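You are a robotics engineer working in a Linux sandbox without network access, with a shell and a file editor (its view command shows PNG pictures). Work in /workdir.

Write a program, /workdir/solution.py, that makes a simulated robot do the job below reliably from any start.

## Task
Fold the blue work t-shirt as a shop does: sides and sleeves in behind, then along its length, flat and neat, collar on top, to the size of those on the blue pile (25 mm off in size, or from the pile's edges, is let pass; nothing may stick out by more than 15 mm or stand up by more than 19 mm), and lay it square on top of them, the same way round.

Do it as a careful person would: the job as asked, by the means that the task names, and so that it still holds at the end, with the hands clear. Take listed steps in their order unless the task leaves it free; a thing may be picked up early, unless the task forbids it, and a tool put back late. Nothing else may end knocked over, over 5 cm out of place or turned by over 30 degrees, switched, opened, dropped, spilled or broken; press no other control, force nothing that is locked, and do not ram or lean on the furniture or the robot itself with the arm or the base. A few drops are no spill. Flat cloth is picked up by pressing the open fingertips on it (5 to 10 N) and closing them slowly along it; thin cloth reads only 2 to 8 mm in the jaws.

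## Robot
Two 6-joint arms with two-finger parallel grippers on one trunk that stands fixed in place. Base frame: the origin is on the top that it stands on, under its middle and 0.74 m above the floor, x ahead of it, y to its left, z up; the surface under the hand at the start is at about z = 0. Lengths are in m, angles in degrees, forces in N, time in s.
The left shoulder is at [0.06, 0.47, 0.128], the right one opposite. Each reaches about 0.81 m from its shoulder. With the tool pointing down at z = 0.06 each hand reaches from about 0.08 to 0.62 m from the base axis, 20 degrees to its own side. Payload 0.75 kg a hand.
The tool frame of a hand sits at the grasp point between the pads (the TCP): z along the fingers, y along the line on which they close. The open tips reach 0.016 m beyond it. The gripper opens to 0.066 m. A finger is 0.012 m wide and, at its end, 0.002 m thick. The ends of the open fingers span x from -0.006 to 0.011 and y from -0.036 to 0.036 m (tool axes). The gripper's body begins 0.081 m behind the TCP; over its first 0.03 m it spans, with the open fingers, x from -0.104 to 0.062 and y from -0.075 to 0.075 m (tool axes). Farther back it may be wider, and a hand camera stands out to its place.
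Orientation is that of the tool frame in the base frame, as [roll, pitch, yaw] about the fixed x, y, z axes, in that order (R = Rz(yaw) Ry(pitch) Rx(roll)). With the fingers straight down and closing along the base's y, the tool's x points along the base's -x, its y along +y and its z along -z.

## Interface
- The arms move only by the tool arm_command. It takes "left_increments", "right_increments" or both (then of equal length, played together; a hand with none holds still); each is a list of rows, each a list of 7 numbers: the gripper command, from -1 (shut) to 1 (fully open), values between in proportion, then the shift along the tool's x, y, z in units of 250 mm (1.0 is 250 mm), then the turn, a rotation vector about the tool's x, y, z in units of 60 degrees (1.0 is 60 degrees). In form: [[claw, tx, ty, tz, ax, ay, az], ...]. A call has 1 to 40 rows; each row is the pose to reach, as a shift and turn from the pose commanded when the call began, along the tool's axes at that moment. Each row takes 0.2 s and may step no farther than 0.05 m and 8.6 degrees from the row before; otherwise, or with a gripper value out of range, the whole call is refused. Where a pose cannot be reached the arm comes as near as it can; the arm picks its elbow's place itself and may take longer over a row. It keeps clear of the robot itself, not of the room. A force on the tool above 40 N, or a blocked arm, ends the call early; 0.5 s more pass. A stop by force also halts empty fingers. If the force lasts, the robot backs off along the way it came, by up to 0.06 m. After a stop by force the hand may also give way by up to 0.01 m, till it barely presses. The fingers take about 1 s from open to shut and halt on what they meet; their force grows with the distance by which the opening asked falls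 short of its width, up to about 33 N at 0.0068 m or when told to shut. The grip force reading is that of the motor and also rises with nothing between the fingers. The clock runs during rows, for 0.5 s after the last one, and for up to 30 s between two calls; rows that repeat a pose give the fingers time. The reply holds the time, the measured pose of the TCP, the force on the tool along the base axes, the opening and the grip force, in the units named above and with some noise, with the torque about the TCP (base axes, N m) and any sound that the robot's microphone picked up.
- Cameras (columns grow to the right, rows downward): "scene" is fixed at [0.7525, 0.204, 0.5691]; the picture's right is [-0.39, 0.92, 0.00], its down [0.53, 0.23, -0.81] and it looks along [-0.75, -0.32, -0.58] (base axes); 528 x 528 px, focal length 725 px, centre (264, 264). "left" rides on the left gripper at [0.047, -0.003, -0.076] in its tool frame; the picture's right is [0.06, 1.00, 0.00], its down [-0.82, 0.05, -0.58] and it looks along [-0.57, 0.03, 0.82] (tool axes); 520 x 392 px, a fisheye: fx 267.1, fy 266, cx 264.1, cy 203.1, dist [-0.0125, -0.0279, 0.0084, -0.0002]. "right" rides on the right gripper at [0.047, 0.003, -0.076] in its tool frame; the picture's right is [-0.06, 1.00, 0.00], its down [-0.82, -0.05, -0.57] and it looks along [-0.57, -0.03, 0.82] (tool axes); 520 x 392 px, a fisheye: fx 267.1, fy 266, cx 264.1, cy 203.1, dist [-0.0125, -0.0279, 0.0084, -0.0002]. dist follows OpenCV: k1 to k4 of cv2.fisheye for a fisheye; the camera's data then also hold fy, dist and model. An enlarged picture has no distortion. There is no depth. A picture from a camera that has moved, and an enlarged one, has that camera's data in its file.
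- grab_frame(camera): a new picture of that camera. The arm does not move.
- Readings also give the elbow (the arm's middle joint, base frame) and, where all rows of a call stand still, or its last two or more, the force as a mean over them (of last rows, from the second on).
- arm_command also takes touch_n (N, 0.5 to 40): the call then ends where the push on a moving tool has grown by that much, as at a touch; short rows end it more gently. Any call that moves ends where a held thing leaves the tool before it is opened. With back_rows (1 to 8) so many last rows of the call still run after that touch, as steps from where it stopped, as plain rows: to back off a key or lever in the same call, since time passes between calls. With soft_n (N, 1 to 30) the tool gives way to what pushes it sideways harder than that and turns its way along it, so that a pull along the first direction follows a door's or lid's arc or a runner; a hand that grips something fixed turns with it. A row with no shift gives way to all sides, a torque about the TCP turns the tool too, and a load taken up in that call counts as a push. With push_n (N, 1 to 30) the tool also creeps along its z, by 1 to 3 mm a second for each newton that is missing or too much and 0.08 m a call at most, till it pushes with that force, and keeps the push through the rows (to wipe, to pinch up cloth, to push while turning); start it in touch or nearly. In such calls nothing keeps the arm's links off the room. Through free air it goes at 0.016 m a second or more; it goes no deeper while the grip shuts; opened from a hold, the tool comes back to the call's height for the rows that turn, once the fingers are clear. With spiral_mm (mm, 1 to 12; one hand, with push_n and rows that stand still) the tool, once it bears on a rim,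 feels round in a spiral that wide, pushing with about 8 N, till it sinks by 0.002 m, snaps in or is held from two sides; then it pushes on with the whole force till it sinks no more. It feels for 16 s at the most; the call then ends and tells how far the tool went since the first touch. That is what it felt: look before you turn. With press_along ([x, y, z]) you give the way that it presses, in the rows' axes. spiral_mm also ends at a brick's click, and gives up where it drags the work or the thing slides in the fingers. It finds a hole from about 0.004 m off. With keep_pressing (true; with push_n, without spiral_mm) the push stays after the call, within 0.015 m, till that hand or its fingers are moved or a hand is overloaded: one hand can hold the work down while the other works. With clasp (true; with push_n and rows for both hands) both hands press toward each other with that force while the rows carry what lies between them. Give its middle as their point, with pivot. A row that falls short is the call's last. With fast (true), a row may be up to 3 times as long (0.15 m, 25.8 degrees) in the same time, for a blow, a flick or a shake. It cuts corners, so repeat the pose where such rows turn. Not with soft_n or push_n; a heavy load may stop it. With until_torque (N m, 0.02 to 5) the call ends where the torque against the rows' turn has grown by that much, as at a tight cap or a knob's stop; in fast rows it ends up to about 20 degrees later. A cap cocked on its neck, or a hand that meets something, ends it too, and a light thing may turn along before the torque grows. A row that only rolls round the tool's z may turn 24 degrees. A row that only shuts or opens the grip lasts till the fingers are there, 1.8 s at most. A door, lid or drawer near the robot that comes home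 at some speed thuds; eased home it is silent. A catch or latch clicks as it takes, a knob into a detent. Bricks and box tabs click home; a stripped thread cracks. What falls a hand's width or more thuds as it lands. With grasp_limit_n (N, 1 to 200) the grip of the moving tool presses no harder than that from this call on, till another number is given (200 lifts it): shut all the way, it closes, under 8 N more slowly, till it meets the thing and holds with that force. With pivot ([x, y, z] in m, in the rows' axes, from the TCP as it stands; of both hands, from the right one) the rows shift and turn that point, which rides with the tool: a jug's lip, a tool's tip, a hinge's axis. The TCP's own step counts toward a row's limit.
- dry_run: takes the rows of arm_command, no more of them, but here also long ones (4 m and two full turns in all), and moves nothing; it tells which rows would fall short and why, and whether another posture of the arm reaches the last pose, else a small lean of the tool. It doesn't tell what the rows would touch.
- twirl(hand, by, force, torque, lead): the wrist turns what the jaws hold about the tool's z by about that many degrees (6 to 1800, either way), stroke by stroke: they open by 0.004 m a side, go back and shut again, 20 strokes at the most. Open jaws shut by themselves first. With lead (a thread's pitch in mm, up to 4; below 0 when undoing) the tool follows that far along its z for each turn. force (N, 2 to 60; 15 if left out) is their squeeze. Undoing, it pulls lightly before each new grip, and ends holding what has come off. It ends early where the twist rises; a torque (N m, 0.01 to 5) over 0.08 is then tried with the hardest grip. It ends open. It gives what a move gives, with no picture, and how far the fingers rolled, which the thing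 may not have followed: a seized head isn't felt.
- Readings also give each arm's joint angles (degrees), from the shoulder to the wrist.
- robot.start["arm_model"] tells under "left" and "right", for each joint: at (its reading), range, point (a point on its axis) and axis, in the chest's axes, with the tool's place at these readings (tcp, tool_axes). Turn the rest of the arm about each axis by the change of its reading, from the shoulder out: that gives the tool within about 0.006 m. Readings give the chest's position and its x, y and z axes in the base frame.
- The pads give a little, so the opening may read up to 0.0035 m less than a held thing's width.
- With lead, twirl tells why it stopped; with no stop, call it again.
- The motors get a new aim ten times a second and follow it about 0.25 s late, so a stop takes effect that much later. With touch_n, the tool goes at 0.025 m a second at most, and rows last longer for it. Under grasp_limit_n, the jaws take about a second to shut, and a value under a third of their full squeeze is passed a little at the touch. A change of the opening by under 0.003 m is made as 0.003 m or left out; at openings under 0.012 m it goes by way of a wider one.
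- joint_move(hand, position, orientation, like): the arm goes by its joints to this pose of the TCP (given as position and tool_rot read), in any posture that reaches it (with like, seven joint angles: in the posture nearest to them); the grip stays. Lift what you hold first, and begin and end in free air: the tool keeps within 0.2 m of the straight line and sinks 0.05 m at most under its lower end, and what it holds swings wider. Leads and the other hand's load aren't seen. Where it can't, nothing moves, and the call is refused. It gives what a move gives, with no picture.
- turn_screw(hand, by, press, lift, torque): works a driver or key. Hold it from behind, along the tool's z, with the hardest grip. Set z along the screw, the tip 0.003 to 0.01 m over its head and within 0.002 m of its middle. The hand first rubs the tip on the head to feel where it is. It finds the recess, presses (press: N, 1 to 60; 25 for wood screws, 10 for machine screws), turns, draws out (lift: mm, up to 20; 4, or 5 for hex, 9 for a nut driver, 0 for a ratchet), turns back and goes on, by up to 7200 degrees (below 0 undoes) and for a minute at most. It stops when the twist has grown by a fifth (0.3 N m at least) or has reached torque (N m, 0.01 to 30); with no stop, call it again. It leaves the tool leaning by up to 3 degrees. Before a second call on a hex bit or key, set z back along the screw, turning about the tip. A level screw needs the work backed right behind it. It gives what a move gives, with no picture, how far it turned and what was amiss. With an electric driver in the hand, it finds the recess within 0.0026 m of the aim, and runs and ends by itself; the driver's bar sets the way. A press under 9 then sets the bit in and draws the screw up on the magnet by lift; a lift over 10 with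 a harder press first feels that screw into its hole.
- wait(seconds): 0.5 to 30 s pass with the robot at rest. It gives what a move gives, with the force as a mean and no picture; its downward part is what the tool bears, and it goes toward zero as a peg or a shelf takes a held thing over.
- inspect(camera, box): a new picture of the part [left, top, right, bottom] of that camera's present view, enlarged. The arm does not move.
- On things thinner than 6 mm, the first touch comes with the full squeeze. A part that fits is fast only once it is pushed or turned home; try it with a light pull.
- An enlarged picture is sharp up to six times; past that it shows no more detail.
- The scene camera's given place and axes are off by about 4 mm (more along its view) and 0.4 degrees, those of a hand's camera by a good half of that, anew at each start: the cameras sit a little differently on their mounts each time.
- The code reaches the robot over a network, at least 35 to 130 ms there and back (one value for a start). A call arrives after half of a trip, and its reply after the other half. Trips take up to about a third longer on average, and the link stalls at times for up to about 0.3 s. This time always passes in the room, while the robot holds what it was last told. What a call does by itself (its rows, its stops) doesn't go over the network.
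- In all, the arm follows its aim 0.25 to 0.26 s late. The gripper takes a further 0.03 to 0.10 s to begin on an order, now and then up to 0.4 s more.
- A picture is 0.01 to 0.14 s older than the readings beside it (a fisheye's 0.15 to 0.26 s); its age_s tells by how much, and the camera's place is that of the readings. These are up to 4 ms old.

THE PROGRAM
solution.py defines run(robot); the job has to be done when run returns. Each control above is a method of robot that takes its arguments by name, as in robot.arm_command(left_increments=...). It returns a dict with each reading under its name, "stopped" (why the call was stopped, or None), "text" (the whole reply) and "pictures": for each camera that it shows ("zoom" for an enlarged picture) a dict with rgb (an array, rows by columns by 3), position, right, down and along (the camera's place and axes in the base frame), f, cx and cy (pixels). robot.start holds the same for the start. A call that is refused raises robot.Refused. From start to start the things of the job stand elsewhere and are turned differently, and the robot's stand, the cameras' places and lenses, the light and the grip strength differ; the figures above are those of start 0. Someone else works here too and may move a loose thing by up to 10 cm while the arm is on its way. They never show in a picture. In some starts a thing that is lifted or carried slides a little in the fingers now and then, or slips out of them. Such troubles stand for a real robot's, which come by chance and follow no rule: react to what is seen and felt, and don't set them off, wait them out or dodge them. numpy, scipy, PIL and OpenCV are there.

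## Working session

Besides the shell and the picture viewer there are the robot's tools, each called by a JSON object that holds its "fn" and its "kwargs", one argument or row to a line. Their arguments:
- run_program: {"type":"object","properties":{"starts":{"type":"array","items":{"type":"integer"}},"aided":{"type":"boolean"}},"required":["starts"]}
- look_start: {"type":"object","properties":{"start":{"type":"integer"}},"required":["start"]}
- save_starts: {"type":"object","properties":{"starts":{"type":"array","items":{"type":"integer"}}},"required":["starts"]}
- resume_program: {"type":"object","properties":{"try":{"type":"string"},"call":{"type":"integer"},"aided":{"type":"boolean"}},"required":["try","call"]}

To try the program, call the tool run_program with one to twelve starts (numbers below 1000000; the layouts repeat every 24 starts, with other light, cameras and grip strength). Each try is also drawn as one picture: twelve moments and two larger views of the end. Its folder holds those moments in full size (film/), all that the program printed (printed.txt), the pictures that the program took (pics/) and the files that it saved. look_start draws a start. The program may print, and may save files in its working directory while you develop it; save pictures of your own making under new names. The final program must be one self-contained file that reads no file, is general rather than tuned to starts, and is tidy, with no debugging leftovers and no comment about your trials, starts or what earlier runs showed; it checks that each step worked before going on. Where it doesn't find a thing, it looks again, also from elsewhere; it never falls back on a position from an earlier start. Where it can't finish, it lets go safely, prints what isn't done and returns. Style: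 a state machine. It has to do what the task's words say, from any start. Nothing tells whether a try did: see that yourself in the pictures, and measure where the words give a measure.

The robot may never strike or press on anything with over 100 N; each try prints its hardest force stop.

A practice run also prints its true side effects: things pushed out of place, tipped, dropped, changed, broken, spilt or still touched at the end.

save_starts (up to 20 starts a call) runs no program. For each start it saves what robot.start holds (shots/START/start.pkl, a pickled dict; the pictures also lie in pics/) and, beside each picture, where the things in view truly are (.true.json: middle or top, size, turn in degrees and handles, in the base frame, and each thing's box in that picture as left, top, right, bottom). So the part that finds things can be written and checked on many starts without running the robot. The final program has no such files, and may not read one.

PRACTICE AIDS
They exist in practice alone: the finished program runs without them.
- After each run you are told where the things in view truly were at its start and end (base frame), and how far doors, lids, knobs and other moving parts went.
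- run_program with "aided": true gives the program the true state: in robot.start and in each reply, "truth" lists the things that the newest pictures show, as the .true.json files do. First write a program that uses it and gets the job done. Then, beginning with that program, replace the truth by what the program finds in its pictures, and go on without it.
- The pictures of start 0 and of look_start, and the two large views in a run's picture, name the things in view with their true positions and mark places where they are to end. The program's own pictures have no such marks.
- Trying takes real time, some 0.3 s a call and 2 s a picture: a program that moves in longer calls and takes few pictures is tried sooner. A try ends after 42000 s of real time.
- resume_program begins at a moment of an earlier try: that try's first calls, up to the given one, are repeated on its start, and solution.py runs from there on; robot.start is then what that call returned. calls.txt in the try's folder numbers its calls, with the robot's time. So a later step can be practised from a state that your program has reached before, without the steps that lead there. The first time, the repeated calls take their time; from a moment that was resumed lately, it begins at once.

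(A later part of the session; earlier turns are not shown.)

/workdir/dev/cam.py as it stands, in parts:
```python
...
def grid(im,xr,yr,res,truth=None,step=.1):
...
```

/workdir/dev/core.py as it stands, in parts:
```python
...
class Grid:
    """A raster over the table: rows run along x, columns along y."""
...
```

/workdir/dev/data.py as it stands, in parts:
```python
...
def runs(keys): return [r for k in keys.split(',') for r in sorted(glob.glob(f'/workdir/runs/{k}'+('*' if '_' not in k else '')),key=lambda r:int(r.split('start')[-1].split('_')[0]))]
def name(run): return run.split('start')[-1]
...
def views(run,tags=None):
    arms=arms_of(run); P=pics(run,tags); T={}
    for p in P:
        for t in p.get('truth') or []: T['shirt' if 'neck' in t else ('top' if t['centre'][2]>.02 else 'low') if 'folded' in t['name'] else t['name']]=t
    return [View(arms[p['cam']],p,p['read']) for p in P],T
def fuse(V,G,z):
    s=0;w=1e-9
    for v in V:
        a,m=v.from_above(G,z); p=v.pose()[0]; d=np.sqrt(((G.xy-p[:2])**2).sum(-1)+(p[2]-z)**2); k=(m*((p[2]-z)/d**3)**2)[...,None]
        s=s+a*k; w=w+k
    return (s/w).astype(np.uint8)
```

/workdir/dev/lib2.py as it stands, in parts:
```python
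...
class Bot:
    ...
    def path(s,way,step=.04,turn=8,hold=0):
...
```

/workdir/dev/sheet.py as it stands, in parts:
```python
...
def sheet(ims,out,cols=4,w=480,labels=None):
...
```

```bash
cd /workdir; cat dev/motion.py dev/rec.py dev/data.py dev/fake.py
```

```text
from core import *


# ------------------------------------------------------------------ motion

class Failed(Exception):
    """A step did not work."""


def claw_for(opening):
    return float(np.clip(opening / 0.033 - 1, -1, 1))


class Hands:
    """Moves the hands through true poses, and takes their pictures."""

    STEP, TURN = 0.048, 8.4

    def __init__(self, robot):
        self.robot, self.reading = robot, robot.start
        self.arm = {hand: Arm(hand, robot.start) for hand in HANDS}
        self.aim = {hand: self._read(hand) for hand in HANDS}
        for hand, (place, axes) in self.aim.items():
            if np.abs(axes - tool(0)).max() < 0.025:  # a hand that is told to point down sags a little
                self.aim[hand] = place, tool(0)
        self.claw = {hand: claw_for(self.opening(hand)) for hand in HANDS}

    def _read(self, hand):
        turn = Rotation.from_euler("xyz", self.reading[hand + "_tool_rot"], degrees=True)
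        return np.array(self.reading[hand + "_position"]), turn.as_matrix()

    def pose(self, hand):
        arm = self.arm[hand]
        return arm.corrected(arm.joints(self.reading), *self._read(hand))

    def tip(self, hand):
        place, axes = self.pose(hand)
        return place + tip_offset(axes)

    def lag(self, hand):
        """How far the tool rests from its command."""
        return self._read(hand)[0] - self.aim[hand][0]

    def opening(self, hand):
        return self.reading[hand + "_gripper_width"]

    def look(self, hand):
        reply = self.robot.grab_frame(camera=hand)
        return View(self.arm[hand], reply["pictures"][hand], self.reading)

    def move(self, *stops, step=STEP, rest=0, openings=None):
        """Each stop maps hands to (place of the tips, axes). Returns why it ended early, or None."""
        for hand, opening in (openings or {}).items():
            self.claw[hand] = claw_for(opening)
        hands = [hand for hand in HANDS if any(hand in stop for stop in stops)]
        here, rows = {hand: self.aim[hand] for hand in hands}, []
        for stop in stops:
            there = dict(here)
            for hand, (tip, axes) in stop.items():
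                there[hand] = self.arm[hand].motor_pose(tip - tip_offset(axes), axes)
            rows += self._between(here, there, step)
            here = there
        return self._play(rows + [here] * rest)

    def grip(self, openings):
        for hand, opening in openings.items():
            self.claw[hand] = claw_for(opening)
        return self._play([{hand: self.aim[hand] for hand in openings}])

    def pinch(self, grips, floor=0.0, opening=0.045, force=8):
        """Presses the open tips on the cloth and shuts them. Each grip is (xy, axes)."""
        hover = floor + 0.025
        self.move({hand: (at(xy, floor + 0.07), axes) for hand, (xy, axes) in grips.items()},
                  {hand: (at(xy, hover), axes) for hand, (xy, axes) in grips.items()},
                  openings={hand: opening for hand in grips})
        pressed = {}
        for hand, (xy, axes) in grips.items():
            depth = force * max(self.arm[hand].radius(xy) ** 2 / 350, 0.0003) - 0.002
            pressed[hand] = at(xy, floor - depth) + at(xy, hover) - self.tip(hand), axes
        self.move(pressed, step=0.02)
        self.grip({hand: 0 for hand in grips})

    def _between(self, here, there, step):
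        """Rows along straight lines; a wide swing of a joint goes by way of its middle."""
        joints = {hand: (self.arm[hand].inverse(*here[hand]), self.arm[hand].inverse(*there[hand])) for hand in here}
        if max(np.abs(a - b).max() for a, b in joints.values()) > 130:
            half = {hand: ((here[hand][0] + there[hand][0]) / 2, self.arm[hand].forward((a + b) / 2)[1])
                    for hand, (a, b) in joints.items()}
            return self._straight(here, half, step) + self._straight(half, there, step)
        return self._straight(here, there, step)

    def _straight(self, here, there, step):
        shift = {hand: there[hand][0] - here[hand][0] for hand in here}
        turn = {hand: Rotation.from_matrix(here[hand][1].T @ there[hand][1]).as_rotvec() for hand in here}
        count = int(max(max(norm(shift[hand]) / step, np.degrees(norm(turn[hand])) / self.TURN) for hand in here)) + 1
        return [{hand: (here[hand][0] + shift[hand] * part,
                        here[hand][1] @ Rotation.from_rotvec(turn[hand] * part).as_matrix()) for hand in here}
                for part in np.arange(1, count + 1) / count]

    def _play(self, rows):
        for first in range(0, len(rows), 40):
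            batch, increments = rows[first:first + 40], {}
            for hand in batch[0]:
                place, axes = self.aim[hand]
                increments[hand + "_increments"] = [
                    [self.claw[hand], *(axes.T @ (row[hand][0] - place) / 0.25).tolist(),
                     *(Rotation.from_matrix(axes.T @ row[hand][1]).as_rotvec(degrees=True) / 60).tolist()]
                    for row in batch]
            self.reading = self.robot.arm_command(**increments)
            stopped = self.reading["stopped"]
            self.aim.update({hand: self._read(hand) for hand in batch[0]} if stopped else batch[-1])
            if stopped:
                return stopped
        return None
"""dev-only recorder around the robot: logs calls, saves pictures with truth"""
import pickle,time,numpy as np,os
np.set_printoptions(precision=3,suppress=True,linewidth=200)
def log(*a):
    with open('log.txt','a') as f: print(*a,file=f)
def START(): return int(os.getcwd().split('start')[-1].split('_')[0])
class Rec:
    def __init__(s,robot):
        s._r=robot; s.start=robot.start; s.Refused=robot.Refused; s.n=0; s.k=0; s.t0=time.time(); s.last=robot.start; s.truth={}; s.tag=''; s.hist=[]; s.hands=None
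        s._note(robot.start)
    def _note(s,r):
        for t in r.get('truth') or []:
            s.truth['shirt' if 'neck' in t else ('top' if t['centre'][2]>.02 else 'low') if 'folded' in t['name'] else t['name']]=t
    def __getattr__(s,name):
        def call(**k):
            r=getattr(s._r,name)(**k); s.n+=1; s._note(r)
            if 'left_position' in r: s.last=r
            rd={k_:v for k_,v in s.last.items() if k_ not in('pictures','truth','arm_model')}
            if name=='arm_command':
                s.hist.append((s.n,s.tag,rd)); pickle.dump(s.hist,open('hist.pkl','wb'))
                log(f"[{s.n} t={r['time_s']} real={time.time()-s.t0:.0f}] {s.tag}",*[f"{h[0].upper()}{np.array(r[h+'_position'])} F{np.round(r[h+'_wrist_force']).astype(int)} w{r[h+'_gripper_width']:.4f}" for h in('left','right') if h+'_increments' in k],r['stopped'] or '')
                extra=[l for l in r['text'].split('\n') if not l.startswith(('time_s','left','right','chest')) and l.strip()]
                if extra: log('     text:',' | '.join(extra)[:300])
            if name in('grab_frame','inspect'):
                p=dict(next(iter(r['pictures'].values()))); p.update(cam=k['camera'],read=rd,truth=r.get('truth'),n=s.n)
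                if s.hands is not None: p['cal']={h:(a.offsets,a.mount) for h,a in s.hands.arm.items()}
                s.k+=1; pickle.dump(p,open(f"p{s.k:03d}_{s.tag}_{k['camera']}.pkl",'wb'))
            return r
        return call
    def scene(s,tag=None):
        if tag: s.tag=tag
        s.grab_frame(camera='scene'); t=s.truth.get('shirt')
        if t: log('   truth',s.tag,'own',t['own_corners'],'N',t['neck'],'open',t['lies_open'],'top',t['top_z'],'corners',t['corners'])
import sys,glob,pickle,time,os; sys.path.insert(0,'/workdir/dev')
from core import *
import cam
from sheet import sheet
np.set_printoptions(precision=3,suppress=True,linewidth=200)
ST=pickle.load(open('/workdir/shots/218/start.pkl','rb'))
def runs(keys): return [r for k in keys.split(',') for r in sorted(glob.glob(f'/workdir/runs/{k}'+('*' if '_' not in k else '')),key=lambda r:int(r.split('start')[-1].split('_')[0]))]
def name(run): return run.split('start')[-1]
def pics(run,tags=None,cams=HANDS):
    fs=[f for f in sorted(glob.glob(run+'/p*.pkl')) if f[:-4].split('_')[-1] in cams and (tags is None or os.path.basename(f).split('_')[1] in tags.split(','))]
    return [pickle.load(open(f,'rb')) for f in fs]
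def arms_of(run):
    arms={h:Arm(h,ST) for h in HANDS}
    cal=pickle.load(open(run+'/cal.pk','rb')) if os.path.exists(run+'/cal.pk') else pickle.load(open(sorted(glob.glob(run+'/p*.pkl'))[-1],'rb'))['cal']
    for h,(o,m) in cal.items(): arms[h].offsets,arms[h].mount=o,m
    return arms
def views(run,tags=None):
    arms=arms_of(run); P=pics(run,tags); T={}
    for p in P:
        for t in p.get('truth') or []: T['shirt' if 'neck' in t else ('top' if t['centre'][2]>.02 else 'low') if 'folded' in t['name'] else t['name']]=t
    return [View(arms[p['cam']],p,p['read']) for p in P],T
def fuse(V,G,z):
    s=0;w=1e-9
    for v in V:
        a,m=v.from_above(G,z); p=v.pose()[0]; d=np.sqrt(((G.xy-p[:2])**2).sum(-1)+(p[2]-z)**2); k=(m*((p[2]-z)/d**3)**2)[...,None]
        s=s+a*k; w=w+k
    return (s/w).astype(np.uint8)
"""kinematic stand-in for the robot: checks rows and reach of a script without the simulator"""
import sys,os,pickle,json,glob,copy,importlib.util; sys.path.insert(0,'/workdir/dev')
import numpy as np
from scipy.spatial.transform import Rotation as Rot
from kin import *
class Fake:
    class Refused(Exception): pass
    def __init__(s,n):
        s.start=pickle.load(open(f'/workdir/shots/{n}/start.pkl','rb')); T={}
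        for g in sorted(glob.glob(f'/workdir/shots/{n}/pics/*.true.json'),reverse=True):
            for t in json.load(open(g))['things']: T[(t['name'],tuple(t['centre']))]=t
        s.start['truth']=sorted(T.values(),key=lambda t:'neck' not in t); s.r=copy.deepcopy(s.start); s.n=0
    def arm_command(s,**k):
        s.n+=1
        for h in('left','right'):
            rows=k.get(h+'_increments')
            if not rows: continue
            p=np.array(s.r[h+'_position']); R=Rot.from_euler('xyz',s.r[h+'_tool_rot'],degrees=True).as_matrix(); a=np.array(rows)
            P=p+a[:,1:4]*.25@R.T; Q=R@Rot.from_rotvec(a[:,4:]*60,degrees=True).as_matrix()
            q=[ik(h,x,y) for x,y in zip([p,*P],[R,*Q])]; m=[margin(h,x,y) for x,y in zip(P,Q)]
            if min(m)<0: print('  call',s.n,'margin',h,round(min(m),1),P[int(np.argmin(m))].round(3))
            for i in range(1,len(q)):
                if q[i] is not None and q[i-1] is not None and abs(q[i]-q[i-1]).max()>25: print('  call',s.n,'jump',h,q[i-1].round(),q[i].round(),P[i-1].round(2))
            s.r[h+'_position']=P[-1].tolist(); s.r[h+'_tool_rot']=Rot.from_matrix(Q[-1]).as_euler('xyz',degrees=True).tolist(); s.r[h+'_gripper_width']=max(.003,(a[-1,0]+1)*.033); n=len(rows)
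            if q[-1] is not None: s.r[h+'_joint angles']=np.insert(q[-1],2,0).tolist()
        s.r['time_s']=round(s.r['time_s']+n*.2+.6,1); s.r['stopped']=None
        return dict(s.r)
    def grab_frame(s,camera): return dict(s.r,pictures={camera:s.start['pictures'][camera]})
    def inspect(s,camera,box): return s.grab_frame(camera)
if __name__=='__main__':
    for n in sys.argv[1:]:
        d=f'/tmp/fake_start{n}'; os.system(f'rm -rf {d}; mkdir {d}'); os.chdir(d)
        sp=importlib.util.spec_from_file_location('sol',os.environ.get('SOL','/workdir/solution.py')); m=importlib.util.module_from_spec(sp); sp.loader.exec_module(m)
        f=Fake(int(n)); print('==',n); m.run(f); print('time',f.r['time_s'])
```

```bash
cd /workdir; cat dev/exp015.py dev/exp021.py dev/x171.py dev/lay.py dev/show3.py dev/height.py dev/sheet.py dev/cam.py; cat solution.py
```

```text
import sys; sys.path.insert(0,'/workdir/dev')
from lib2 import *
#      over, rev height, end lean, pinch w, hang3
V={64:(.012,.29,20,.05,'along'),112:(.004,.29,0,.04,'along'),136:(.02,.29,20,.04,'along'),58:(.012,.29,0,.05,'across'),43:(.012,.29,20,.03,'along'),5:(.012,.29,20,.05,'across'),
   218:(.012,.29,20,.05,'across'),171:(.004,.29,0,.04,'across'),179:(.02,.29,20,.04,'across'),74:(.012,.29,0,.03,'across')}
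def W(l,r,yl=None,yr=None,**k): return {'left':(l,lean('left',l,yl)),'right':(r,lean('right',r,yr)),**k}
def run(robot):
    b=Bot(robot); over,rev,el,pw,kind=V[START()]
    def see(n,cams=('scene',)):
        for c in cams: b.shot(c,name=n)
        b.say(n); tell(b)
    ALL=('scene','left','right')
    S=sim2(b,(.445,-.407)); H=sim2(b,(.447,-.105)); a=ang(H-S)-ang((.002,.302))
    if radius('left',H)>.68:
        R=lean('right',[*H,.15])
        b.go({'left':([.2,.25,.25],lean('left',[.2,.25,.25])),'right':([*H,.15],R)})
        pinch(b,{'right':(H,R)},name='H1')
        u=unit(shoulder('left')[:2]-H); Q=H+u*.27; R2=lean('right',[*Q,.1])
        b.go({'right':([*(H+u*.05),.13],R)},{'right':([*(H+u*.2),.12],R2)},{'right':([*Q,.035],R2)})
        b.go({'right':(None,None,.3)})
        b.go({'right':([*(Q-u*.05),.14],R2)},{'right':([*S,.15],tool(a-10))}); see('put')
        H=np.array(b.truth['shirt']['own_corners'][1][:2])-u*.018
    b.go({'left':([*H,.15],lean('left',[*H,.15])),'right':([*S,.15],tool(a-10))}); see('near',ALL)
    pinch(b,{'left':(H,lean('left',[*H,.13])),'right':(S,tool(a-10))},name='SH')
    yl=.03; D=.605
    b.go(W([.40,(H[1]+yl)/2,.25],[.43,(S[1]+yl-D+.06)/2,.25]),W([.42,yl,.54],[.45,yl-D,.54])); see('up')
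    b.go(W([.52,yl,.48],[.52,yl-D,.48]),W([.40,yl,.33],[.42,yl-D,.33]),W([.17,yl,.08],[.21,yl-D,.06]),step=.04)
    b.go({h:(None,None,.4) for h in HANDS})
    b.go(W([.17,.05,.16],[.21,-.6,.16]),W([.25,.0,.3],[.28,-.5,.3],-30,0)); see('laid',ALL)
    t=b.truth['shirt']; H2=np.array(t['own_corners'][0][:2]); N=np.array(t['neck'][:2])
    th=ang(H2-N)+np.degrees(np.arctan2(.245,.655)); u=dirv(th); v=dirv(th-90)
    PS=N+v*.143+u*.024; PH=H2-v*.107-u*.015; log('PS',PS,'PH',PH,'th',th)
    pinch(b,{'left':(PH,lean('left',[*PH,.1],th-180,toward=th-180)),'right':(PS,lean('right',[*PS,.1],th,toward=th))},w=pw,name='side')
    D=np.linalg.norm(b.pos('left')[:2]-b.pos('right')[:2])+over
    yl=.19 if kind=='along' else .03
    x1=.19
    X=lambda x,z,**k:W([x,yl,z],[x,yl-D,z],-90,90,**k)
    m=(PH+PS)/2; u=unit(PH-PS)
    b.go(W([*(m+u*D/2),.12],[*(m-u*D/2),.12],-90,90),X(.37,.51)); see('hang2')
    b.go(X(.37,.48),X(x1,rev),step=.03); see('flap1')
    E=lambda x,z,t:{'left':([x,yl,z],lean('left',[x,yl,z],-90) if kind!='along' else tool(-90,t,180)),'right':([x,yl-D,z],tool(90,t,180))}
    b.go(E(x1+.15,.16,el/2),E(x1+.286,.025,el),step=.03); see('down')
    b.go({h:(None,None,.0) for h in HANDS})
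    b.go(E(x1+.296,.12,el),W([.25,.0,.3],[.28,-.45,.3],-30,0)); see('strip',ALL)
    yf=yl+.015-.308
    A=np.array([x1+.02,yf]); B=np.array([x1+.266,yf])
    if kind=='along':
        T={'left':(A,lean('left',[*A,.09],0,toward=0)),'right':(B,lean('right',[*B,.06],0,toward=0))}; w=.05
    else:
        A[0]-=.01; B[0]+=.01
        T={'left':(A,lean('left',[*A,.10],-90,toward=-90)),'right':(B,lean('right',[*B,.06],90,toward=90))}; w=.055
    b.go({h:([p[0],p[1]+(.04 if h=='left' else 0),.13],R) for h,(p,R) in T.items()})
    pinch(b,T,w=w,z0=.004,name='fold',high=.045)
    D=np.linalg.norm(b.pos('left')[:2]-b.pos('right')[:2])+.004
    def Y(c,th,z):
        l=[*(np.array(c)+dirv(th)*D/2),z]; r=[*(np.array(c)-dirv(th)*D/2),z]
        return W(l,r,*((th-180,th-180) if kind=='along' else (th-270,th-90)))
    m=(A+B)/2; yc=-.06
    b.go(Y(m+[0,.02],180,.12),Y(m+[-.03,.1],165,.3),Y([.25,yc],120,.41),Y([.18,yc],90,.41)); see('hang3')
    b.go(Y([.15,yc],90,.37),Y([.33,yc],90,.2),Y([.50,yc],90,.035),step=.03); see('down3')
    b.go({h:(None,None,.0) for h in HANDS})
    b.go(Y([.5,yc],90,.14),W([.25,.15,.3],[.25,-.3,.3],-30,30)); see('end',ALL)
    print('done',b.r['time_s'])
import sys; sys.path.insert(0,'/workdir/dev')
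from x171 import *
import x171
def run(robot):
    robot,H,P=setup(robot,26); robot.tag='side'
    PS=np.array([.447,-.592]); PH=np.array([.478,.02])
    T={LEFT:(PH,H.arm[LEFT].leaning(at(PH,.08),-90,-90)),RIGHT:(PS,tool(90))}
    H.move({h:(at(xy,.12),R) for h,(xy,R) in T.items()})
    H.pinch(T,opening=.045)
    D=norm(H.tip(LEFT)[:2]-H.tip(RIGHT)[:2])+.022; yl=.225; x1=.18
    def X(x,z,dx=0,dz=0,D=D,y=yl): return {LEFT:P(LEFT,(x+dx,y,z+dz),-90),RIGHT:P(RIGHT,(x,y-D,z),90)}
    H.move(X(.46,.11,D=D-.02,y=.03),X(.38,.35,D=D-.01,y=.05),X(.37,.52,y=.1),X(.37,.51)); robot.scene('hang2')
    H.move(X(.37,.475,dz=.02),X(x1,.305,.01,.015),step=.03); robot.scene('flap1')
    H.move(X(x1+.155,.165,.0,.025),X(x1+.30,.012,-.01,.04),step=.03); robot.scene('down')
    H.move(X(x1+.30,.012,-.01,.04,D-.02,yl-.01))
    H.grip({h:.03 for h in HANDS})
    V=[]; robot.tag='strip'; H.move(X(x1+.31,.12,-.01,.04))
    for l,r in (((.45,.15,.3),(.45,-.4,.28)),((.3,.15,.3),(.27,-.35,.28)),((.35,.3,.25),(.33,-.12,.28))):
        H.move({LEFT:P(LEFT,l,-90),RIGHT:P(RIGHT,r,90 if r[1]<-.3 else 0)},rest=1); V+=[H.look(h) for h in HANDS]
    robot.scene(); save(robot,H,'strip')
    if 'fake' in os.getcwd(): x171.cloth_share=lambda V,G,z:(abs(G.xy[...,0]-.345)<.14)&(G.xy[...,1]>-.45)
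    hang3(robot,H,P,V)
import sys; sys.path.insert(0,'/workdir/dev')
from motion import *
from rec import *
def setup(robot,n=42):
    robot.start.setdefault('arm_model',pickle.load(open('/workdir/shots/218/start.pkl','rb'))['arm_model'])
    robot=Rec(robot); H=Hands(robot); robot.hands=H
    if 'fake' not in os.getcwd(): H.aim=[h for h in pickle.load(open('/workdir/runs/015_start171/hist.pkl','rb')) if h["n"]<=n][-1]['cmd']
    for h,(o,m) in pickle.load(open('/workdir/runs/016_start171/cal.pk','rb')).items(): H.arm[h].offsets,H.arm[h].mount=o,m
    def P(h,p,yaw=None,toward=None,**k): p=np.array(p,float); return p,H.arm[h].leaning(p,yaw,toward,**k)
    return robot,H,P
def save(robot,H,name): pickle.dump((H.aim,H.claw),open(f'{name}_{robot.n}.pk','wb'))
def hang3(robot,H,P,V,inset=.045,opening=.066,force=11,length=.365,spread=.004):
    G=Grid((.1,.62),(-.7,.1),.002); M=cloth_share(V,G,.004)>.5; M=shrink(grow(M,12),12); M=grow(shrink(M,2),2)
    top=G.xy[0,:,1][M.any(0)].min(); yf=top+length; xs=G.xy[:,0,0][M[:,int((yf+.7)/.002)]]; log('top',top,'edges',xs.min(),xs.max())
    if 'fake' in os.getcwd(): pass
    A=np.array([xs.min()+inset,yf]); B=np.array([xs.max()-inset,yf])
    T={LEFT:(A,tool(0,26,0)),RIGHT:(B,tool(180))}
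    robot.tag='fold'
    H.move({h:(at(xy+[0,.05 if h==LEFT else -.1],.13),R) for h,(xy,R) in T.items()})
    H.pinch(T,floor=.004,opening=opening,force=force); [H.look(h) for h in HANDS]; robot.scene()
    D=norm(H.tip(LEFT)[:2]-H.tip(RIGHT)[:2])+spread; log('D',D,H.tip(LEFT),H.tip(RIGHT))
    def Y(c,th,z):
        l=at(np.array(c)+direction(th)*D/2,z); r=at(np.array(c)-direction(th)*D/2,z)
        return {LEFT:P(LEFT,l,th-180,least=26),RIGHT:P(RIGHT,r,th)}
    m=(A+B)/2; yc=-.08
    H.move(Y(m,180,.10),Y(m+[-.02,.02],175,.25),step=.04); robot.scene('lift2')
    H.move(Y([.28,-.05],160,.38),Y([.21,yc],90,.38),rest=2); robot.scene('hang3')
    H.move(Y([.16,yc],90,.355),Y([.17,yc],90,.335),Y([.33,yc],90,.18),step=.03); robot.scene('half')
    H.move(Y([.50,yc],90,.02),step=.03); robot.scene('down3')
    H.grip({h:.03 for h in HANDS})
    H.move(Y([.515,yc],90,.12),{LEFT:P(LEFT,(.3,.1,.25),-90),RIGHT:P(RIGHT,(.3,-.25,.25),90)},rest=1); robot.scene('end'); [H.look(h) for h in HANDS]
    for x in (.27,.5): H.move({LEFT:P(LEFT,(.3,.35,.25),-90),RIGHT:P(RIGHT,(x,-.12,.25),0)},rest=1); H.look(RIGHT)
import sys,pickle,json,glob; sys.path.insert(0,'/workdir/dev')
from lib import *
for s in range(24):
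    f=glob.glob(f'shots/{s}/pics/*.true.json'); T={}
    for g in f:
        for t in json.load(open(g))['things']: T[(t['name'],tuple(t['centre']))]=t
    sh=[t for t in T.values() if 'neck' in t]; pl=sorted([t for t in T.values() if 'folded' in t['name']],key=lambda t:-t['centre'][2])
    o=[t['name'] for t in T.values() if 'neck' not in t and 'folded' not in t['name']]
    if not sh: print(s,'no shirt'); continue
    t=sh[0]['own_corners']; a0,a2=complex(*REF11[0]),complex(*REF11[1]); b0,b2=complex(*t[0][:2]),complex(*t[2][:2])
    m=lambda pt:(lambda z:np.array([z.real,z.imag]))(b0+(complex(*pt)-a0)*(b2-b0)/(a2-a0))
    S,H=m((.445,-.407)),m((.447,-.105))
    print(s,'S',S,'H',H,'rL(H) %.2f rR(H) %.2f rL(S) %.2f'%(np.linalg.norm(H-[.06,.47]),np.linalg.norm(H-[.06,-.47]),np.linalg.norm(S-[.06,.47])),'sc %.3f'%abs((b2-b0)/(a2-a0)),'pile',[(p['centre'][:2],p['yaw'],p['size'][:2]) for p in pl][:1],o)
import sys; sys.path.insert(0,'/workdir/dev')
from data import *
r=runs(sys.argv[1])[0]; tags=sys.argv[2]; row=[]
V,T=views(r,'strip')
if V: xr,yr=(.1,.6),(-.55,.35); G=Grid(xr,yr,.001); row.append(cam.grid(fuse(V,G,.004),xr,yr,.001,list(T.values())))
V,T=views(r,'end'); xr,yr=(.1,.6),(-.35,.25); G=Grid(xr,yr,.001); row.append(cam.grid(fuse(V,G,.015),xr,yr,.001,list(T.values())))
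S=[cv2.resize(p['rgb'][90:390,70:370],(375,375),interpolation=2) for p in pics(r,tags,('scene',))]
while len(S)%4: S.append(S[0]*0)
top=np.hstack(row); top=np.pad(top,((0,0),(0,max(0,1500-top.shape[1])),(0,0)))[:,:1500]
cv2.imwrite('viz/s.png',np.vstack([top]+[np.hstack(S[i:i+4]) for i in range(0,len(S),4)])[...,::-1])
import sys; sys.path.insert(0,'/workdir/dev')
from data import *
def heights(V,xr,yr,zs,res=.001,win=17):
    G=Grid(xr,yr,res); S=[]
    for z in zs:
        s=0;w=0;q=0;w2=0
        for v in V:
            a,m=v.from_above(G,z); g=np.log(a.astype(np.float32).sum(-1)+30); g=cv2.GaussianBlur(g,(0,0),1)-cv2.GaussianBlur(g,(0,0),5)
            g=g/np.sqrt(cv2.GaussianBlur(g*g,(0,0),7)+1e-5); p=v.pose()[0]; d=np.sqrt(((G.xy-p[:2])**2).sum(-1)+(p[2]-z)**2)
            k=(shrink(m,8)*((p[2]-z)/d)**4).astype(np.float32); s=s+k*g; w=w+k; q=q+(k*g)**2; w2=w2+k*k
        S.append(cv2.GaussianBlur(s*s-q,(0,0),win/3)/(cv2.GaussianBlur(w*w-w2,(0,0),win/3)+1e-4))
    S=np.array(S); return G,np.array(zs)[S.argmax(0)],S.max(0)
def picture(V,xr,yr,z0,T=None):
    G,Z,C=heights(V,xr,yr,np.arange(z0-.004,z0+.05,.002)); M=shrink(grow(cloth_share(V,G,z0+.012)>.5,15),19)
    im=cv2.applyColorMap(np.clip((Z-z0)/.045*255,0,255).astype(np.uint8),cv2.COLORMAP_TURBO)[...,::-1].copy(); im[~M]//=4
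    print('height pct',np.percentile(Z[M&(C>.15)]-z0,[5,25,50,75,95,99]),'conf',np.median(C[M]))
    return np.hstack([cam.grid(fuse(V,G,z0+.018),xr,yr,.001,T),cam.grid(im,xr,yr,.001)])
if __name__=='__main__':
    r=runs(sys.argv[1])[0]; rows=[]
    for tag in sys.argv[2].split(','):
        V,T=views(r,tag); rows.append(picture(V,(.13,.58),(-.28,.13),0))
    cv2.imwrite('/workdir/viz/s.png',np.hstack(rows)[...,::-1])
import sys,glob,pickle,cv2,numpy as np,os
def sheet(ims,out,cols=4,w=480,labels=None):
    cells=[]
    for i,im in enumerate(ims):
        s=w/im.shape[1]; c=cv2.resize(im,None,fx=s,fy=s,interpolation=cv2.INTER_AREA if s<1 else cv2.INTER_CUBIC)
        c=cv2.resize(c,(w,c.shape[0])).copy()
        if labels: cv2.putText(c,labels[i],(4,16),0,.5,(255,255,0),1,cv2.LINE_AA)
        cells.append(c)
    rows=[]
    for i in range(0,len(cells),cols):
        r=cells[i:i+cols]; h=max(c.shape[0] for c in r)
        row=np.zeros((h,w*min(cols,len(cells)),3),np.uint8)
        for j,c in enumerate(r): row[:c.shape[0],j*w:(j+1)*w]=c
        rows.append(row)
    cv2.imwrite(out,np.vstack(rows)[...,::-1])
def lastrun(): return sorted(glob.glob('/workdir/runs/*'),key=os.path.getmtime)[-1]
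if __name__=='__main__':
    a=sys.argv[1:]
    run=lastrun() if not a or a[0]=='-' else glob.glob(f'/workdir/runs/{a[0]}*')[0]
    cols=int(a[1]) if len(a)>1 else 4; w=int(a[2]) if len(a)>2 else 400
    fs=sorted(glob.glob(run+'/p*.pkl'))
    if len(a)>3: fs=[f for f in fs if any(k in os.path.basename(f) for k in a[3].split(','))]
    sheet([pickle.load(open(f,'rb'))['rgb'] for f in fs],'/workdir/viz/s.png',cols,w,[os.path.basename(f)[:-4] for f in fs]); print(run,len(fs))
import numpy as np, cv2
def axes(p): return np.array([p['right'],p['down'],p['along']],float)
def project(p,X):
    c=(np.asarray(X,float)-p['position'])@axes(p).T
    x,y,z=c[...,0],c[...,1],c[...,2]
    if p.get('model')=='fisheye':
        r=np.hypot(x,y)+1e-12; t=np.arctan2(r,z); k=p['dist']; t2=t*t
        d=t*(1+t2*(k[0]+t2*(k[1]+t2*(k[2]+t2*k[3]))))
        d=np.where(t<1.25,d,9)
        return np.stack([p['cx']+p['f']*d*x/r,p['cy']+p['fy']*d*y/r],-1)
    z=np.where(z>1e-3,z,1e-9)
    return np.stack([p['cx']+p['f']*x/z,p['cy']+p.get('fy',p['f'])*y/z],-1)
def rays(p,uv):
    uv=np.asarray(uv,float); a=(uv[...,0]-p['cx'])/p['f']; b=(uv[...,1]-p['cy'])/p.get('fy',p['f'])
    if p.get('model')=='fisheye':
        d=np.hypot(a,b)+1e-12; t=d.copy(); k=p['dist']
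        for _ in range(12):
            t2=t*t; t=d/(1+t2*(k[0]+t2*(k[1]+t2*(k[2]+t2*k[3]))))
        v=np.stack([np.sin(t)*a/d,np.sin(t)*b/d,np.cos(t)],-1)
    else: v=np.stack([a,b,np.ones_like(a)],-1)
    return v@axes(p)
def hit(p,uv,z=0):
    v=rays(p,uv); return p['position']+v*((z-p['position'][2])/v[...,2])[...,None]
def ortho(p,xr=(-.15,.75),yr=(-.8,.8),res=.002,z=0):
    X,Y=np.meshgrid(np.arange(xr[0],xr[1],res),np.arange(yr[0],yr[1],res),indexing='ij')
    uv=np.clip(project(p,np.stack([X,Y,np.full_like(X,z)],-1)),-1e4,1e4).astype(np.float32)
    return cv2.remap(p['rgb'],uv[...,0]-.5,uv[...,1]-.5,cv2.INTER_LINEAR)
def grid(im,xr,yr,res,truth=None,step=.1):
    im=im.copy(); o=im.copy()
    P=lambda q:(int(round((q[1]-yr[0])/res)),int(round((q[0]-xr[0])/res)))
    for x in np.arange(np.ceil(xr[0]/step)*step,xr[1],step):
        cv2.line(o,P((x,yr[0])),P((x,yr[1])),(255,60,60),1)
    for y in np.arange(np.ceil(yr[0]/step)*step,yr[1],step):
        cv2.line(o,P((xr[0],y)),P((xr[1],y)),(255,60,60),1)
    im=cv2.addWeighted(im,.7,o,.3,0)
    for x in np.arange(np.ceil(xr[0]/step)*step,xr[1],step): cv2.putText(im,f'{x:.2f}',(2,P((x,0))[1]-2),0,.35,(255,0,0),1,cv2.LINE_AA)
    for y in np.arange(np.ceil(yr[0]/step)*step,yr[1],step): cv2.putText(im,f'{y:.2f}',(P((0,y))[0]+2,im.shape[0]-4),0,.35,(255,0,0),1,cv2.LINE_AA)
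    for t in truth or []:
        if 'neck' in t:
            for i,q in enumerate(t['own_corners']+[t['neck']]):
                cv2.circle(im,P(q),3,(0,255,0),1); cv2.putText(im,'0123N'[i],(P(q)[0]+3,P(q)[1]-3),0,.4,(0,255,0),1)
        elif 'folded' in t['name']:
            a=np.radians(t['yaw']); u=np.array([np.cos(a),np.sin(a)]); v=np.array([-u[1],u[0]])
            c=[np.array(t['centre'][:2])+u*i*t['size'][0]/2+v*j*t['size'][1]/2 for i,j in((1,1),(1,-1),(-1,-1),(-1,1))]
            cv2.polylines(im,[np.array([P(q) for q in c])],True,(255,255,0),1)
    return im
import sys; sys.path.insert(0,'/workdir/dev')
from x171 import *
def run(robot):
    robot,H,P=setup(robot,26); D=.167972785; yc=-.08
    def Y(c,th,z):
        l=at(np.array(c)+direction(th)*D/2,z); r=at(np.array(c)-direction(th)*D/2,z)
        return {LEFT:P(LEFT,l,th-180,least=26),RIGHT:P(RIGHT,r,th)}
    for h,(p,R) in Y([.5,yc],90,.02).items(): H.aim[h]=H.arm[h].motor_pose(p-tip_offset(R),R); H.claw[h]=-1
    H.move(Y([.505,yc],90,.008))
    H.grip({h:.02 for h in HANDS}); robot.scene('open')
    H.move(Y([.53,yc],90,.05),Y([.53,yc],90,.1),{LEFT:P(LEFT,(.3,.35,.25),-90),RIGHT:P(RIGHT,(.5,-.12,.2),0)},step=.03); robot.scene('end')
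    def scan(tag):
        robot.tag=tag
        for x,y in ((.52,-.22),(.52,-.12),(.50,-.02),(.49,.04),(.41,.04),(.42,-.08),(.43,-.2),(.31,-.2),(.31,-.08),(.30,.04)):
            H.move({RIGHT:P(RIGHT,(x,y,.17),0,spare=10)},rest=1,openings={RIGHT:.066}); H.look(RIGHT)
    scan('scan1')
    H.move({RIGHT:P(RIGHT,(.3,-.35,.2),0)})
    for y in (.035,-.05):
        R=H.arm[LEFT].leaning(np.array([.50,y,.06]),0,0) if y>0 else H.arm[LEFT].leaning(np.array([.50,y,.06]),-45,-45)
        H.move({LEFT:(np.array([.497,y,.07]),R)},{LEFT:(np.array([.497,y,-.008]),R)},rest=3,openings={LEFT:.03}); robot.scene('press')
        H.move({LEFT:(np.array([.497,y,.08]),R)}); robot.scene('pressed')
    H.move({LEFT:P(LEFT,(.3,.35,.25),-90)})
    for y in (-.18,-.12):
        R=tool(0,14,0)
        H.move({RIGHT:(np.array([.50,y,.07]),R)},{RIGHT:(np.array([.50,y,-.005]),R)},rest=3,openings={RIGHT:.03}); robot.scene('press')
        H.move({RIGHT:(np.array([.50,y,.08]),R)}); robot.scene('pressed')
    scan('scan2')
```

```bash
cd /workdir; cat runs/021_start171/log.txt | cut -c1-260 | head -70; ls runs/017_start3 runs/021_start171; ls shots | wc -l
```

```text
[1 t=39.8 real=29] side L[0.478 0.027 0.136] F[-13  12  -5] w0.0457 R[ 0.445 -0.59   0.138] F[-8  2  0] w0.0457 
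[2 t=41.0 real=38] side L[0.478 0.025 0.047] F[ 1 -1  2] w0.0457 R[ 0.448 -0.592  0.048] F[0 0 2] w0.0457 
[3 t=42.5 real=52] side L[0.478 0.021 0.019] F[1 0 8] w0.0455 R[ 0.449 -0.592  0.019] F[-4  0  8] w0.0440 
[4 t=48.1 real=120] side L[0.475 0.019 0.019] F[-1  0  7] w0.0047 R[ 0.449 -0.592  0.018] F[-3  1  8] w0.0035 
[5 t=51.9 real=158] side L[0.358 0.224 0.517] F[ 1  0 -6] w0.0045 R[ 0.36  -0.406  0.523] F[ 7  2 12] w0.0035 
   truth hang2 own [[0.392, 0.242, 0.451], [0.367, 0.229, 0.127], [0.352, -0.315, 0.018], [0.385, -0.314, 0.307]] N [0.37, -0.427, 0.376] open 0.13 top 0.52 corners [[0.368, -0.455, 0.301], [0.392, 0.242, 0.451], [0.356, 0.231, 0.514], [0.368, -0.455, 0.301]]
[7 t=54.9 real=186] hang2 L[0.191 0.227 0.336] F[ 2 -6  4] w0.0045 R[ 0.182 -0.411  0.323] F[2 0 3] w0.0032 
   truth flap1 own [[0.212, 0.248, 0.259], [0.302, 0.234, 0.041], [0.362, -0.292, 0.001], [0.21, -0.302, 0.108]] N [0.187, -0.427, 0.172] open 0.3 top 0.334 corners [[0.337, -0.334, 0.015], [0.316, 0.233, 0.041], [0.179, 0.238, 0.3], [0.17, -0.445, 0.25]]
[9 t=58.7 real=230] flap1 L[0.465 0.227 0.072] F[-9  5  1] w0.0045 R[ 0.478 -0.403  0.032] F[-8 -1  2] w0.0032 
   truth down own [[0.433, 0.247, 0.041], [0.303, 0.231, 0.041], [0.37, -0.293, 0.001], [0.316, -0.299, 0.007]] N [0.351, -0.428, 0.002] open 0.54 top 0.071 corners [[0.478, -0.422, 0.009], [0.468, 0.245, 0.046], [0.203, 0.233, 0.044], [0.216, -0.422, 0.006]]
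[11 t=59.7 real=245] down L[0.468 0.22  0.072] F[-8  7  0] w0.0045 R[ 0.48  -0.397  0.031] F[-8 -1  0] w0.0032 
[12 t=61.3 real=264] down L[0.468 0.221 0.072] F[1 0 1] w0.0305 R[ 0.48  -0.398  0.031] F[-1 -1  0] w0.0302 
[13 t=62.5 real=278] strip L[0.477 0.228 0.166] F[ 1 -1 -4] w0.0305 R[ 0.489 -0.406  0.127] F[ 2  0 -4] w0.0302 
[14 t=64.0 real=279] strip L[0.445 0.149 0.306] F[-1  0 -4] w0.0305 R[ 0.452 -0.401  0.288] F[ 1  0 -4] w0.0302 
[17 t=65.8 real=282] strip L[0.3   0.149 0.311] F[ 6 -9  5] w0.0305 R[ 0.274 -0.351  0.297] F[6 3 4] w0.0302 
[20 t=69.0 real=285] strip L[0.348 0.303 0.267] F[ 8 -5  4] w0.0305 R[ 0.33  -0.122  0.296] F[-5 -9 -6] w0.0302 
   truth strip own [[0.431, 0.243, 0.041], [0.303, 0.23, 0.041], [0.37, -0.293, 0.001], [0.316, -0.298, 0.007]] N [0.352, -0.426, 0.002] open 0.54 top 0.064 corners [[0.492, -0.401, 0.008], [0.479, 0.239, 0.048], [0.203, 0.233, 0.044], [0.217, -0.423, 0.006]]
top -0.44599999999999973 edges 0.22600000000000012 0.4820000000000003
[24 t=74.4 real=291] fold L[ 0.27  -0.025  0.148] F[-3 13 -2] w0.0305 R[ 0.436 -0.18   0.151] F[0 0 4] w0.0302 
[25 t=75.8 real=292] fold L[ 0.272 -0.078  0.053] F[ 0 -1  3] w0.0660 R[ 0.437 -0.08   0.05 ] F[0 1 4] w0.0660 
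[26 t=76.7 real=299] fold L[ 0.273 -0.08   0.026] F[ 0 -2  9] w0.0660 R[ 0.438 -0.079  0.021] F[0 0 9] w0.0660 
[27 t=79.1 real=342] fold L[ 0.273 -0.081  0.026] F[ 1 -7  9] w0.0063 R[ 0.438 -0.078  0.02 ] F[-2 -1 11] w0.0057 
   truth fold own [[0.434, 0.219, 0.041], [0.298, 0.205, 0.041], [0.373, -0.274, 0.001], [0.317, -0.277, 0.007]] N [0.352, -0.404, 0.002] open 0.5 top 0.065 corners [[0.496, -0.375, 0.008], [0.472, 0.216, 0.054], [0.197, 0.205, 0.044], [0.218, -0.401, 0.011]]
D 0.167972785422495 [ 0.275 -0.082  0.001] [ 0.439 -0.08   0.001]
[31 t=81.5 real=385] fold L[ 0.256 -0.043  0.247] F[ 1 -2 -4] w0.0060 R[ 0.418 -0.069  0.25 ] F[ 1  2 -4] w0.0057 
   truth lift2 own [[0.446, 0.073, 0.002], [0.305, 0.081, 0.002], [0.313, -0.05, 0.001], [0.314, -0.096, 0.022]] N [0.322, -0.217, 0.002] open 0.25 top 0.265 corners [[0.486, 0.071, 0.006], [0.202, 0.097, 0.002], [0.193, -0.21, 0.007], [0.472, -0.206, 0.007]]
[33 t=85.0 real=433] lift2 L[0.207 0.006 0.386] F[  3 -15  10] w0.0053 R[ 0.21  -0.16   0.392] F[4 8 5] w0.0057 
   truth hang3 own [[0.238, -0.15, 0.064], [0.214, -0.023, 0.063], [0.211, -0.039, 0.129], [0.176, -0.114, 0.144]] N [0.172, -0.103, 0.048] open 0.07 top 0.401 corners [[0.266, -0.195, 0.075], [0.227, 0.058, 0.33], [0.183, 0.056, 0.292], [0.184, -0.187, 0.33]]
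[35 t=88.1 real=477] hang3 L[0.324 0.008 0.198] F[ 0 -4  3] w0.0053 R[ 0.329 -0.164  0.196] F[-6 -6 -5] w0.0055 
   truth half own [[0.185, -0.181, 0.005], [0.168, -0.015, 0.004], [0.226, -0.028, 0.006], [0.238, -0.111, 0.006]] N [0.133, -0.091, 0.003] open 0.19 top 0.206 corners [[0.344, -0.212, 0.098], [0.342, 0.068, 0.148], [0.135, 0.046, 0.003], [0.161, -0.228, 0.009
[37 t=90.3 real=514] half L[0.489 0.007 0.037] F[-9 10  1] w0.0053 R[ 0.497 -0.161  0.038] F[-10  -7   0] w0.0057 
   truth down3 own [[0.217, -0.181, 0.005], [0.211, -0.002, 0.004], [0.266, -0.021, 0.006], [0.273, -0.109, 0.008]] N [0.173, -0.08, 0.002] open 0.29 top 0.049 corners [[0.51, -0.196, 0.022], [0.504, 0.069, 0.017], [0.175, 0.056, 0.011], [0.205, -0.231, 0.005]
[39 t=91.4 real=531] down3 L[0.493 0.007 0.037] F[-4  4  2] w0.0302 R[ 0.499 -0.164  0.038] F[-7 -5  2] w0.0295 
[40 t=94.0 real=549] down3 L[0.3   0.102 0.26 ] F[ 4 -7  1] w0.0302 R[ 0.306 -0.252  0.263] F[6 4 3] w0.0297 
   truth end own [[0.217, -0.181, 0.005], [0.212, -0.001, 0.004], [0.266, -0.021, 0.006], [0.273, -0.108, 0.007]] N [0.174, -0.08, 0.002] open 0.3 top 0.042 corners [[0.521, -0.2, 0.026], [0.509, 0.072, 0.035], [0.175, 0.056, 0.011], [0.205, -0.231, 0.005]]
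[44 t=97.2 real=553] end L[0.3   0.354 0.268] F[ 6 -4  3] w0.0302 R[ 0.271 -0.122  0.265] F[-4 -8 -6] w0.0297 
[46 t=99.3 real=555] end L[0.3   0.354 0.268] F[ 6 -4  4] w0.0302 R[ 0.5   -0.122  0.267] F[-4 -3 -2] w0.0297 
runs/017_start3:
cal.pk
calls.txt
film
film.png
hist.pkl
log.txt
p001_survey_left.pkl
p002_survey_right.pkl
p003_survey_left.pkl
p004_survey_right.pkl
p005_survey_left.pkl
p006_survey_right.pkl
p007_survey_left.pkl
p008_survey_right.pkl
p009_survey_left.pkl
p010_survey_right.pkl
p011_survey_left.pkl
p012_survey_right.pkl
p013_survey_left.pkl
p014_survey_right.pkl
p015_survey_left.pkl
p016_survey_right.pkl
p017_survey_left.pkl
p018_survey_right.pkl
p019_survey_left.pkl
p020_survey_right.pkl
p021_survey_scene.pkl
pics
printed.txt
solution.py
truth.pk

runs/021_start171:
calls.txt
film
film.png
hist.pkl
log.txt
p001_hang2_scene.pkl
p002_flap1_scene.pkl
p003_down_scene.pkl
p004_strip_left.pkl
p005_strip_right.pkl
p006_strip_left.pkl
p007_strip_right.pkl
p008_strip_left.pkl
p009_strip_right.pkl
p010_strip_scene.pkl
p011_fold_left.pkl
p012_fold_right.pkl
p013_fold_scene.pkl
p014_lift2_scene.pkl
p015_hang3_scene.pkl
p016_half_scene.pkl
p017_down3_scene.pkl
p018_end_scene.pkl
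p019_end_left.pkl
p020_end_right.pkl
p021_end_right.pkl
p022_end_right.pkl
pics
printed.txt
solution.py
strip_23.pk
104
```

```bash
cd /workdir; cat runs/017_start3/solution.py; python dev/lay.py | cut -c1-220; cat > /tmp/a.py <<'E'
import sys; sys.path.insert(0,'/workdir/dev')
from data import *
ims=[];L=[]
for r in runs('017')[:6]:
    V,T=views(r,'survey'); xr,yr=(-.1,.66),(-.8,.85); G=Grid(xr,yr,.002)
    ims.append(cam.grid(fuse(V,G,.02),xr,yr,.002,list(T.values()))); L.append(name(r))
sheet(ims,'viz/s.png',2,825,L)
E
python /tmp/a.py
```

```text
import sys; sys.path.insert(0,'/workdir/dev')
from motion import *
from rec import *
SURVEY = [(0.27, 0.38, 0.33, 20, 0), (0.38, 0.22, 0.27, 75, 0), (0.24, 0.20, 0.32, -15, 0), (0.26, 0.22, 0.18, -50, 24),
          (0.42, 0.18, 0.20, -125, 0), (0.32, 0.23, 0.40, -100, 0), (0.44, 0.40, 0.26, -85, 0), (0.48, 0.40, 0.17, -150, 0),
          (0.32, 0.40, 0.40, -55, 0), (0.46, 0.40, 0.24, 100, 0)]
def run(robot):
    robot=Rec(robot); hands=Hands(robot); robot.hands=hands; views=[]; robot.tag='survey'
    for x,y,z,yaw,lean in SURVEY:
        stop={}
        for hand,arm in hands.arm.items():
            p=np.array([x,-arm.sign*y,z]); stop[hand]=(p,arm.leaning(p,-arm.sign*yaw,least=lean))
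        hands.move(stop,rest=1); views+=[hands.look(h) for h in HANDS]
    robot.scene()
    t=time.process_time(); n=Calibration(list(hands.arm.values()),views).solve()
    pickle.dump({h:(a.offsets,a.mount) for h,a in hands.arm.items()},open('cal.pk','wb'))
    pickle.dump(robot.truth,open('truth.pk','wb'))
    log(n,time.process_time()-t,*[a.offsets for a in hands.arm.values()])
0 S [ 0.45  -0.289] H [0.5   0.008] rL(H) 0.64 rR(H) 0.65 rL(S) 0.85 sc 0.999 pile [([0.388, 0.42], 89.0, [0.286, 0.372])] []
1 S [ 0.511 -0.395] H [ 0.528 -0.094] rL(H) 0.73 rR(H) 0.60 rL(S) 0.98 sc 1.000 pile [] []
2 S [ 0.508 -0.417] H [ 0.47  -0.118] rL(H) 0.72 rR(H) 0.54 rL(S) 0.99 sc 1.000 pile [([0.347, 0.246], 102.0, [0.286, 0.372])] []
3 S [ 0.413 -0.515] H [ 0.475 -0.22 ] rL(H) 0.81 rR(H) 0.48 rL(S) 1.05 sc 0.998 pile [([0.358, 0.295], 103.0, [0.286, 0.372])] []
4 S [ 0.533 -0.206] H [0.497 0.094] rL(H) 0.58 rR(H) 0.71 rL(S) 0.82 sc 0.998 pile [([0.386, 0.565], 96.0, [0.286, 0.372])] []
5 S [ 0.526 -0.184] H [0.421 0.099] rL(H) 0.52 rR(H) 0.67 rL(S) 0.80 sc 0.999 pile [] []
6 S [ 0.371 -0.267] H [0.452 0.023] rL(H) 0.59 rR(H) 0.63 rL(S) 0.80 sc 0.998 pile [([0.371, 0.451], 98.0, [0.286, 0.372])] []
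7 S [ 0.471 -0.421] H [ 0.448 -0.12 ] rL(H) 0.71 rR(H) 0.52 rL(S) 0.98 sc 1.000 pile [([0.292, 0.234], 81.0, [0.286, 0.372])] []
8 S [ 0.449 -0.312] H [ 0.496 -0.013] rL(H) 0.65 rR(H) 0.63 rL(S) 0.87 sc 1.000 pile [] []
9 S [ 0.498 -0.15 ] H [0.47  0.151] rL(H) 0.52 rR(H) 0.74 rL(S) 0.76 sc 1.000 pile [([0.375, 0.541], 92.0, [0.286, 0.372])] []
10 S [ 0.435 -0.209] H [0.411 0.091] rL(H) 0.52 rR(H) 0.66 rL(S) 0.78 sc 1.000 pile [([0.379, 0.45], 91.0, [0.286, 0.372])] []
11 S [ 0.445 -0.407] H [ 0.447 -0.105] rL(H) 0.69 rR(H) 0.53 rL(S) 0.96 sc 1.000 pile [([0.368, 0.313], 71.0, [0.286, 0.372])] []
12 S [ 0.481 -0.182] H [0.447 0.118] rL(H) 0.52 rR(H) 0.70 rL(S) 0.78 sc 1.000 pile [] []
13 S [ 0.483 -0.469] H [ 0.427 -0.173] rL(H) 0.74 rR(H) 0.47 rL(S) 1.03 sc 0.999 pile [([0.363, 0.326], 80.0, [0.286, 0.372])] []
14 S [ 0.4   -0.494] H [ 0.493 -0.207] rL(H) 0.80 rR(H) 0.51 rL(S) 1.02 sc 0.999 pile [([0.319, 0.23], 85.0, [0.286, 0.372])] []
15 S [ 0.429 -0.252] H [0.448 0.049] rL(H) 0.57 rR(H) 0.65 rL(S) 0.81 sc 0.999 pile [([0.364, 0.386], 90.0, [0.286, 0.372])] []
16 S [ 0.422 -0.274] H [0.493 0.019] rL(H) 0.62 rR(H) 0.65 rL(S) 0.83 sc 1.000 pile [([0.363, 0.501], 100.0, [0.286, 0.372])] []
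17 S [ 0.378 -0.514] H [ 0.496 -0.236] rL(H) 0.83 rR(H) 0.49 rL(S) 1.03 sc 0.999 pile [([0.363, 0.292], 85.0, [0.286, 0.372])] []
18 S [ 0.504 -0.27 ] H [0.39 0.01] rL(H) 0.57 rR(H) 0.58 rL(S) 0.86 sc 1.001 pile [([0.386, 0.4], 87.0, [0.286, 0.372])] []
19 S [ 0.448 -0.26 ] H [0.516 0.035] rL(H) 0.63 rR(H) 0.68 rL(S) 0.83 sc 1.000 pile [([0.362, 0.41], 79.0, [0.286, 0.372])] []
20 S [ 0.384 -0.257] H [0.379 0.045] rL(H) 0.53 rR(H) 0.61 rL(S) 0.80 sc 0.999 pile [([0.36, 0.464], 89.0, [0.286, 0.372])] []
21 S [ 0.488 -0.221] H [0.509 0.081] rL(H) 0.59 rR(H) 0.71 rL(S) 0.81 sc 1.001 pile [] []
22 S [ 0.541 -0.23 ] H [0.538 0.072] rL(H) 0.62 rR(H) 0.72 rL(S) 0.85 sc 0.999 pile [] ['worktop oil bottle']
23 S [ 0.418 -0.402] H [ 0.506 -0.114] rL(H) 0.73 rR(H) 0.57 rL(S) 0.94 sc 1.000 pile [([0.329, 0.21], 81.0, [0.286, 0.372])] []
```

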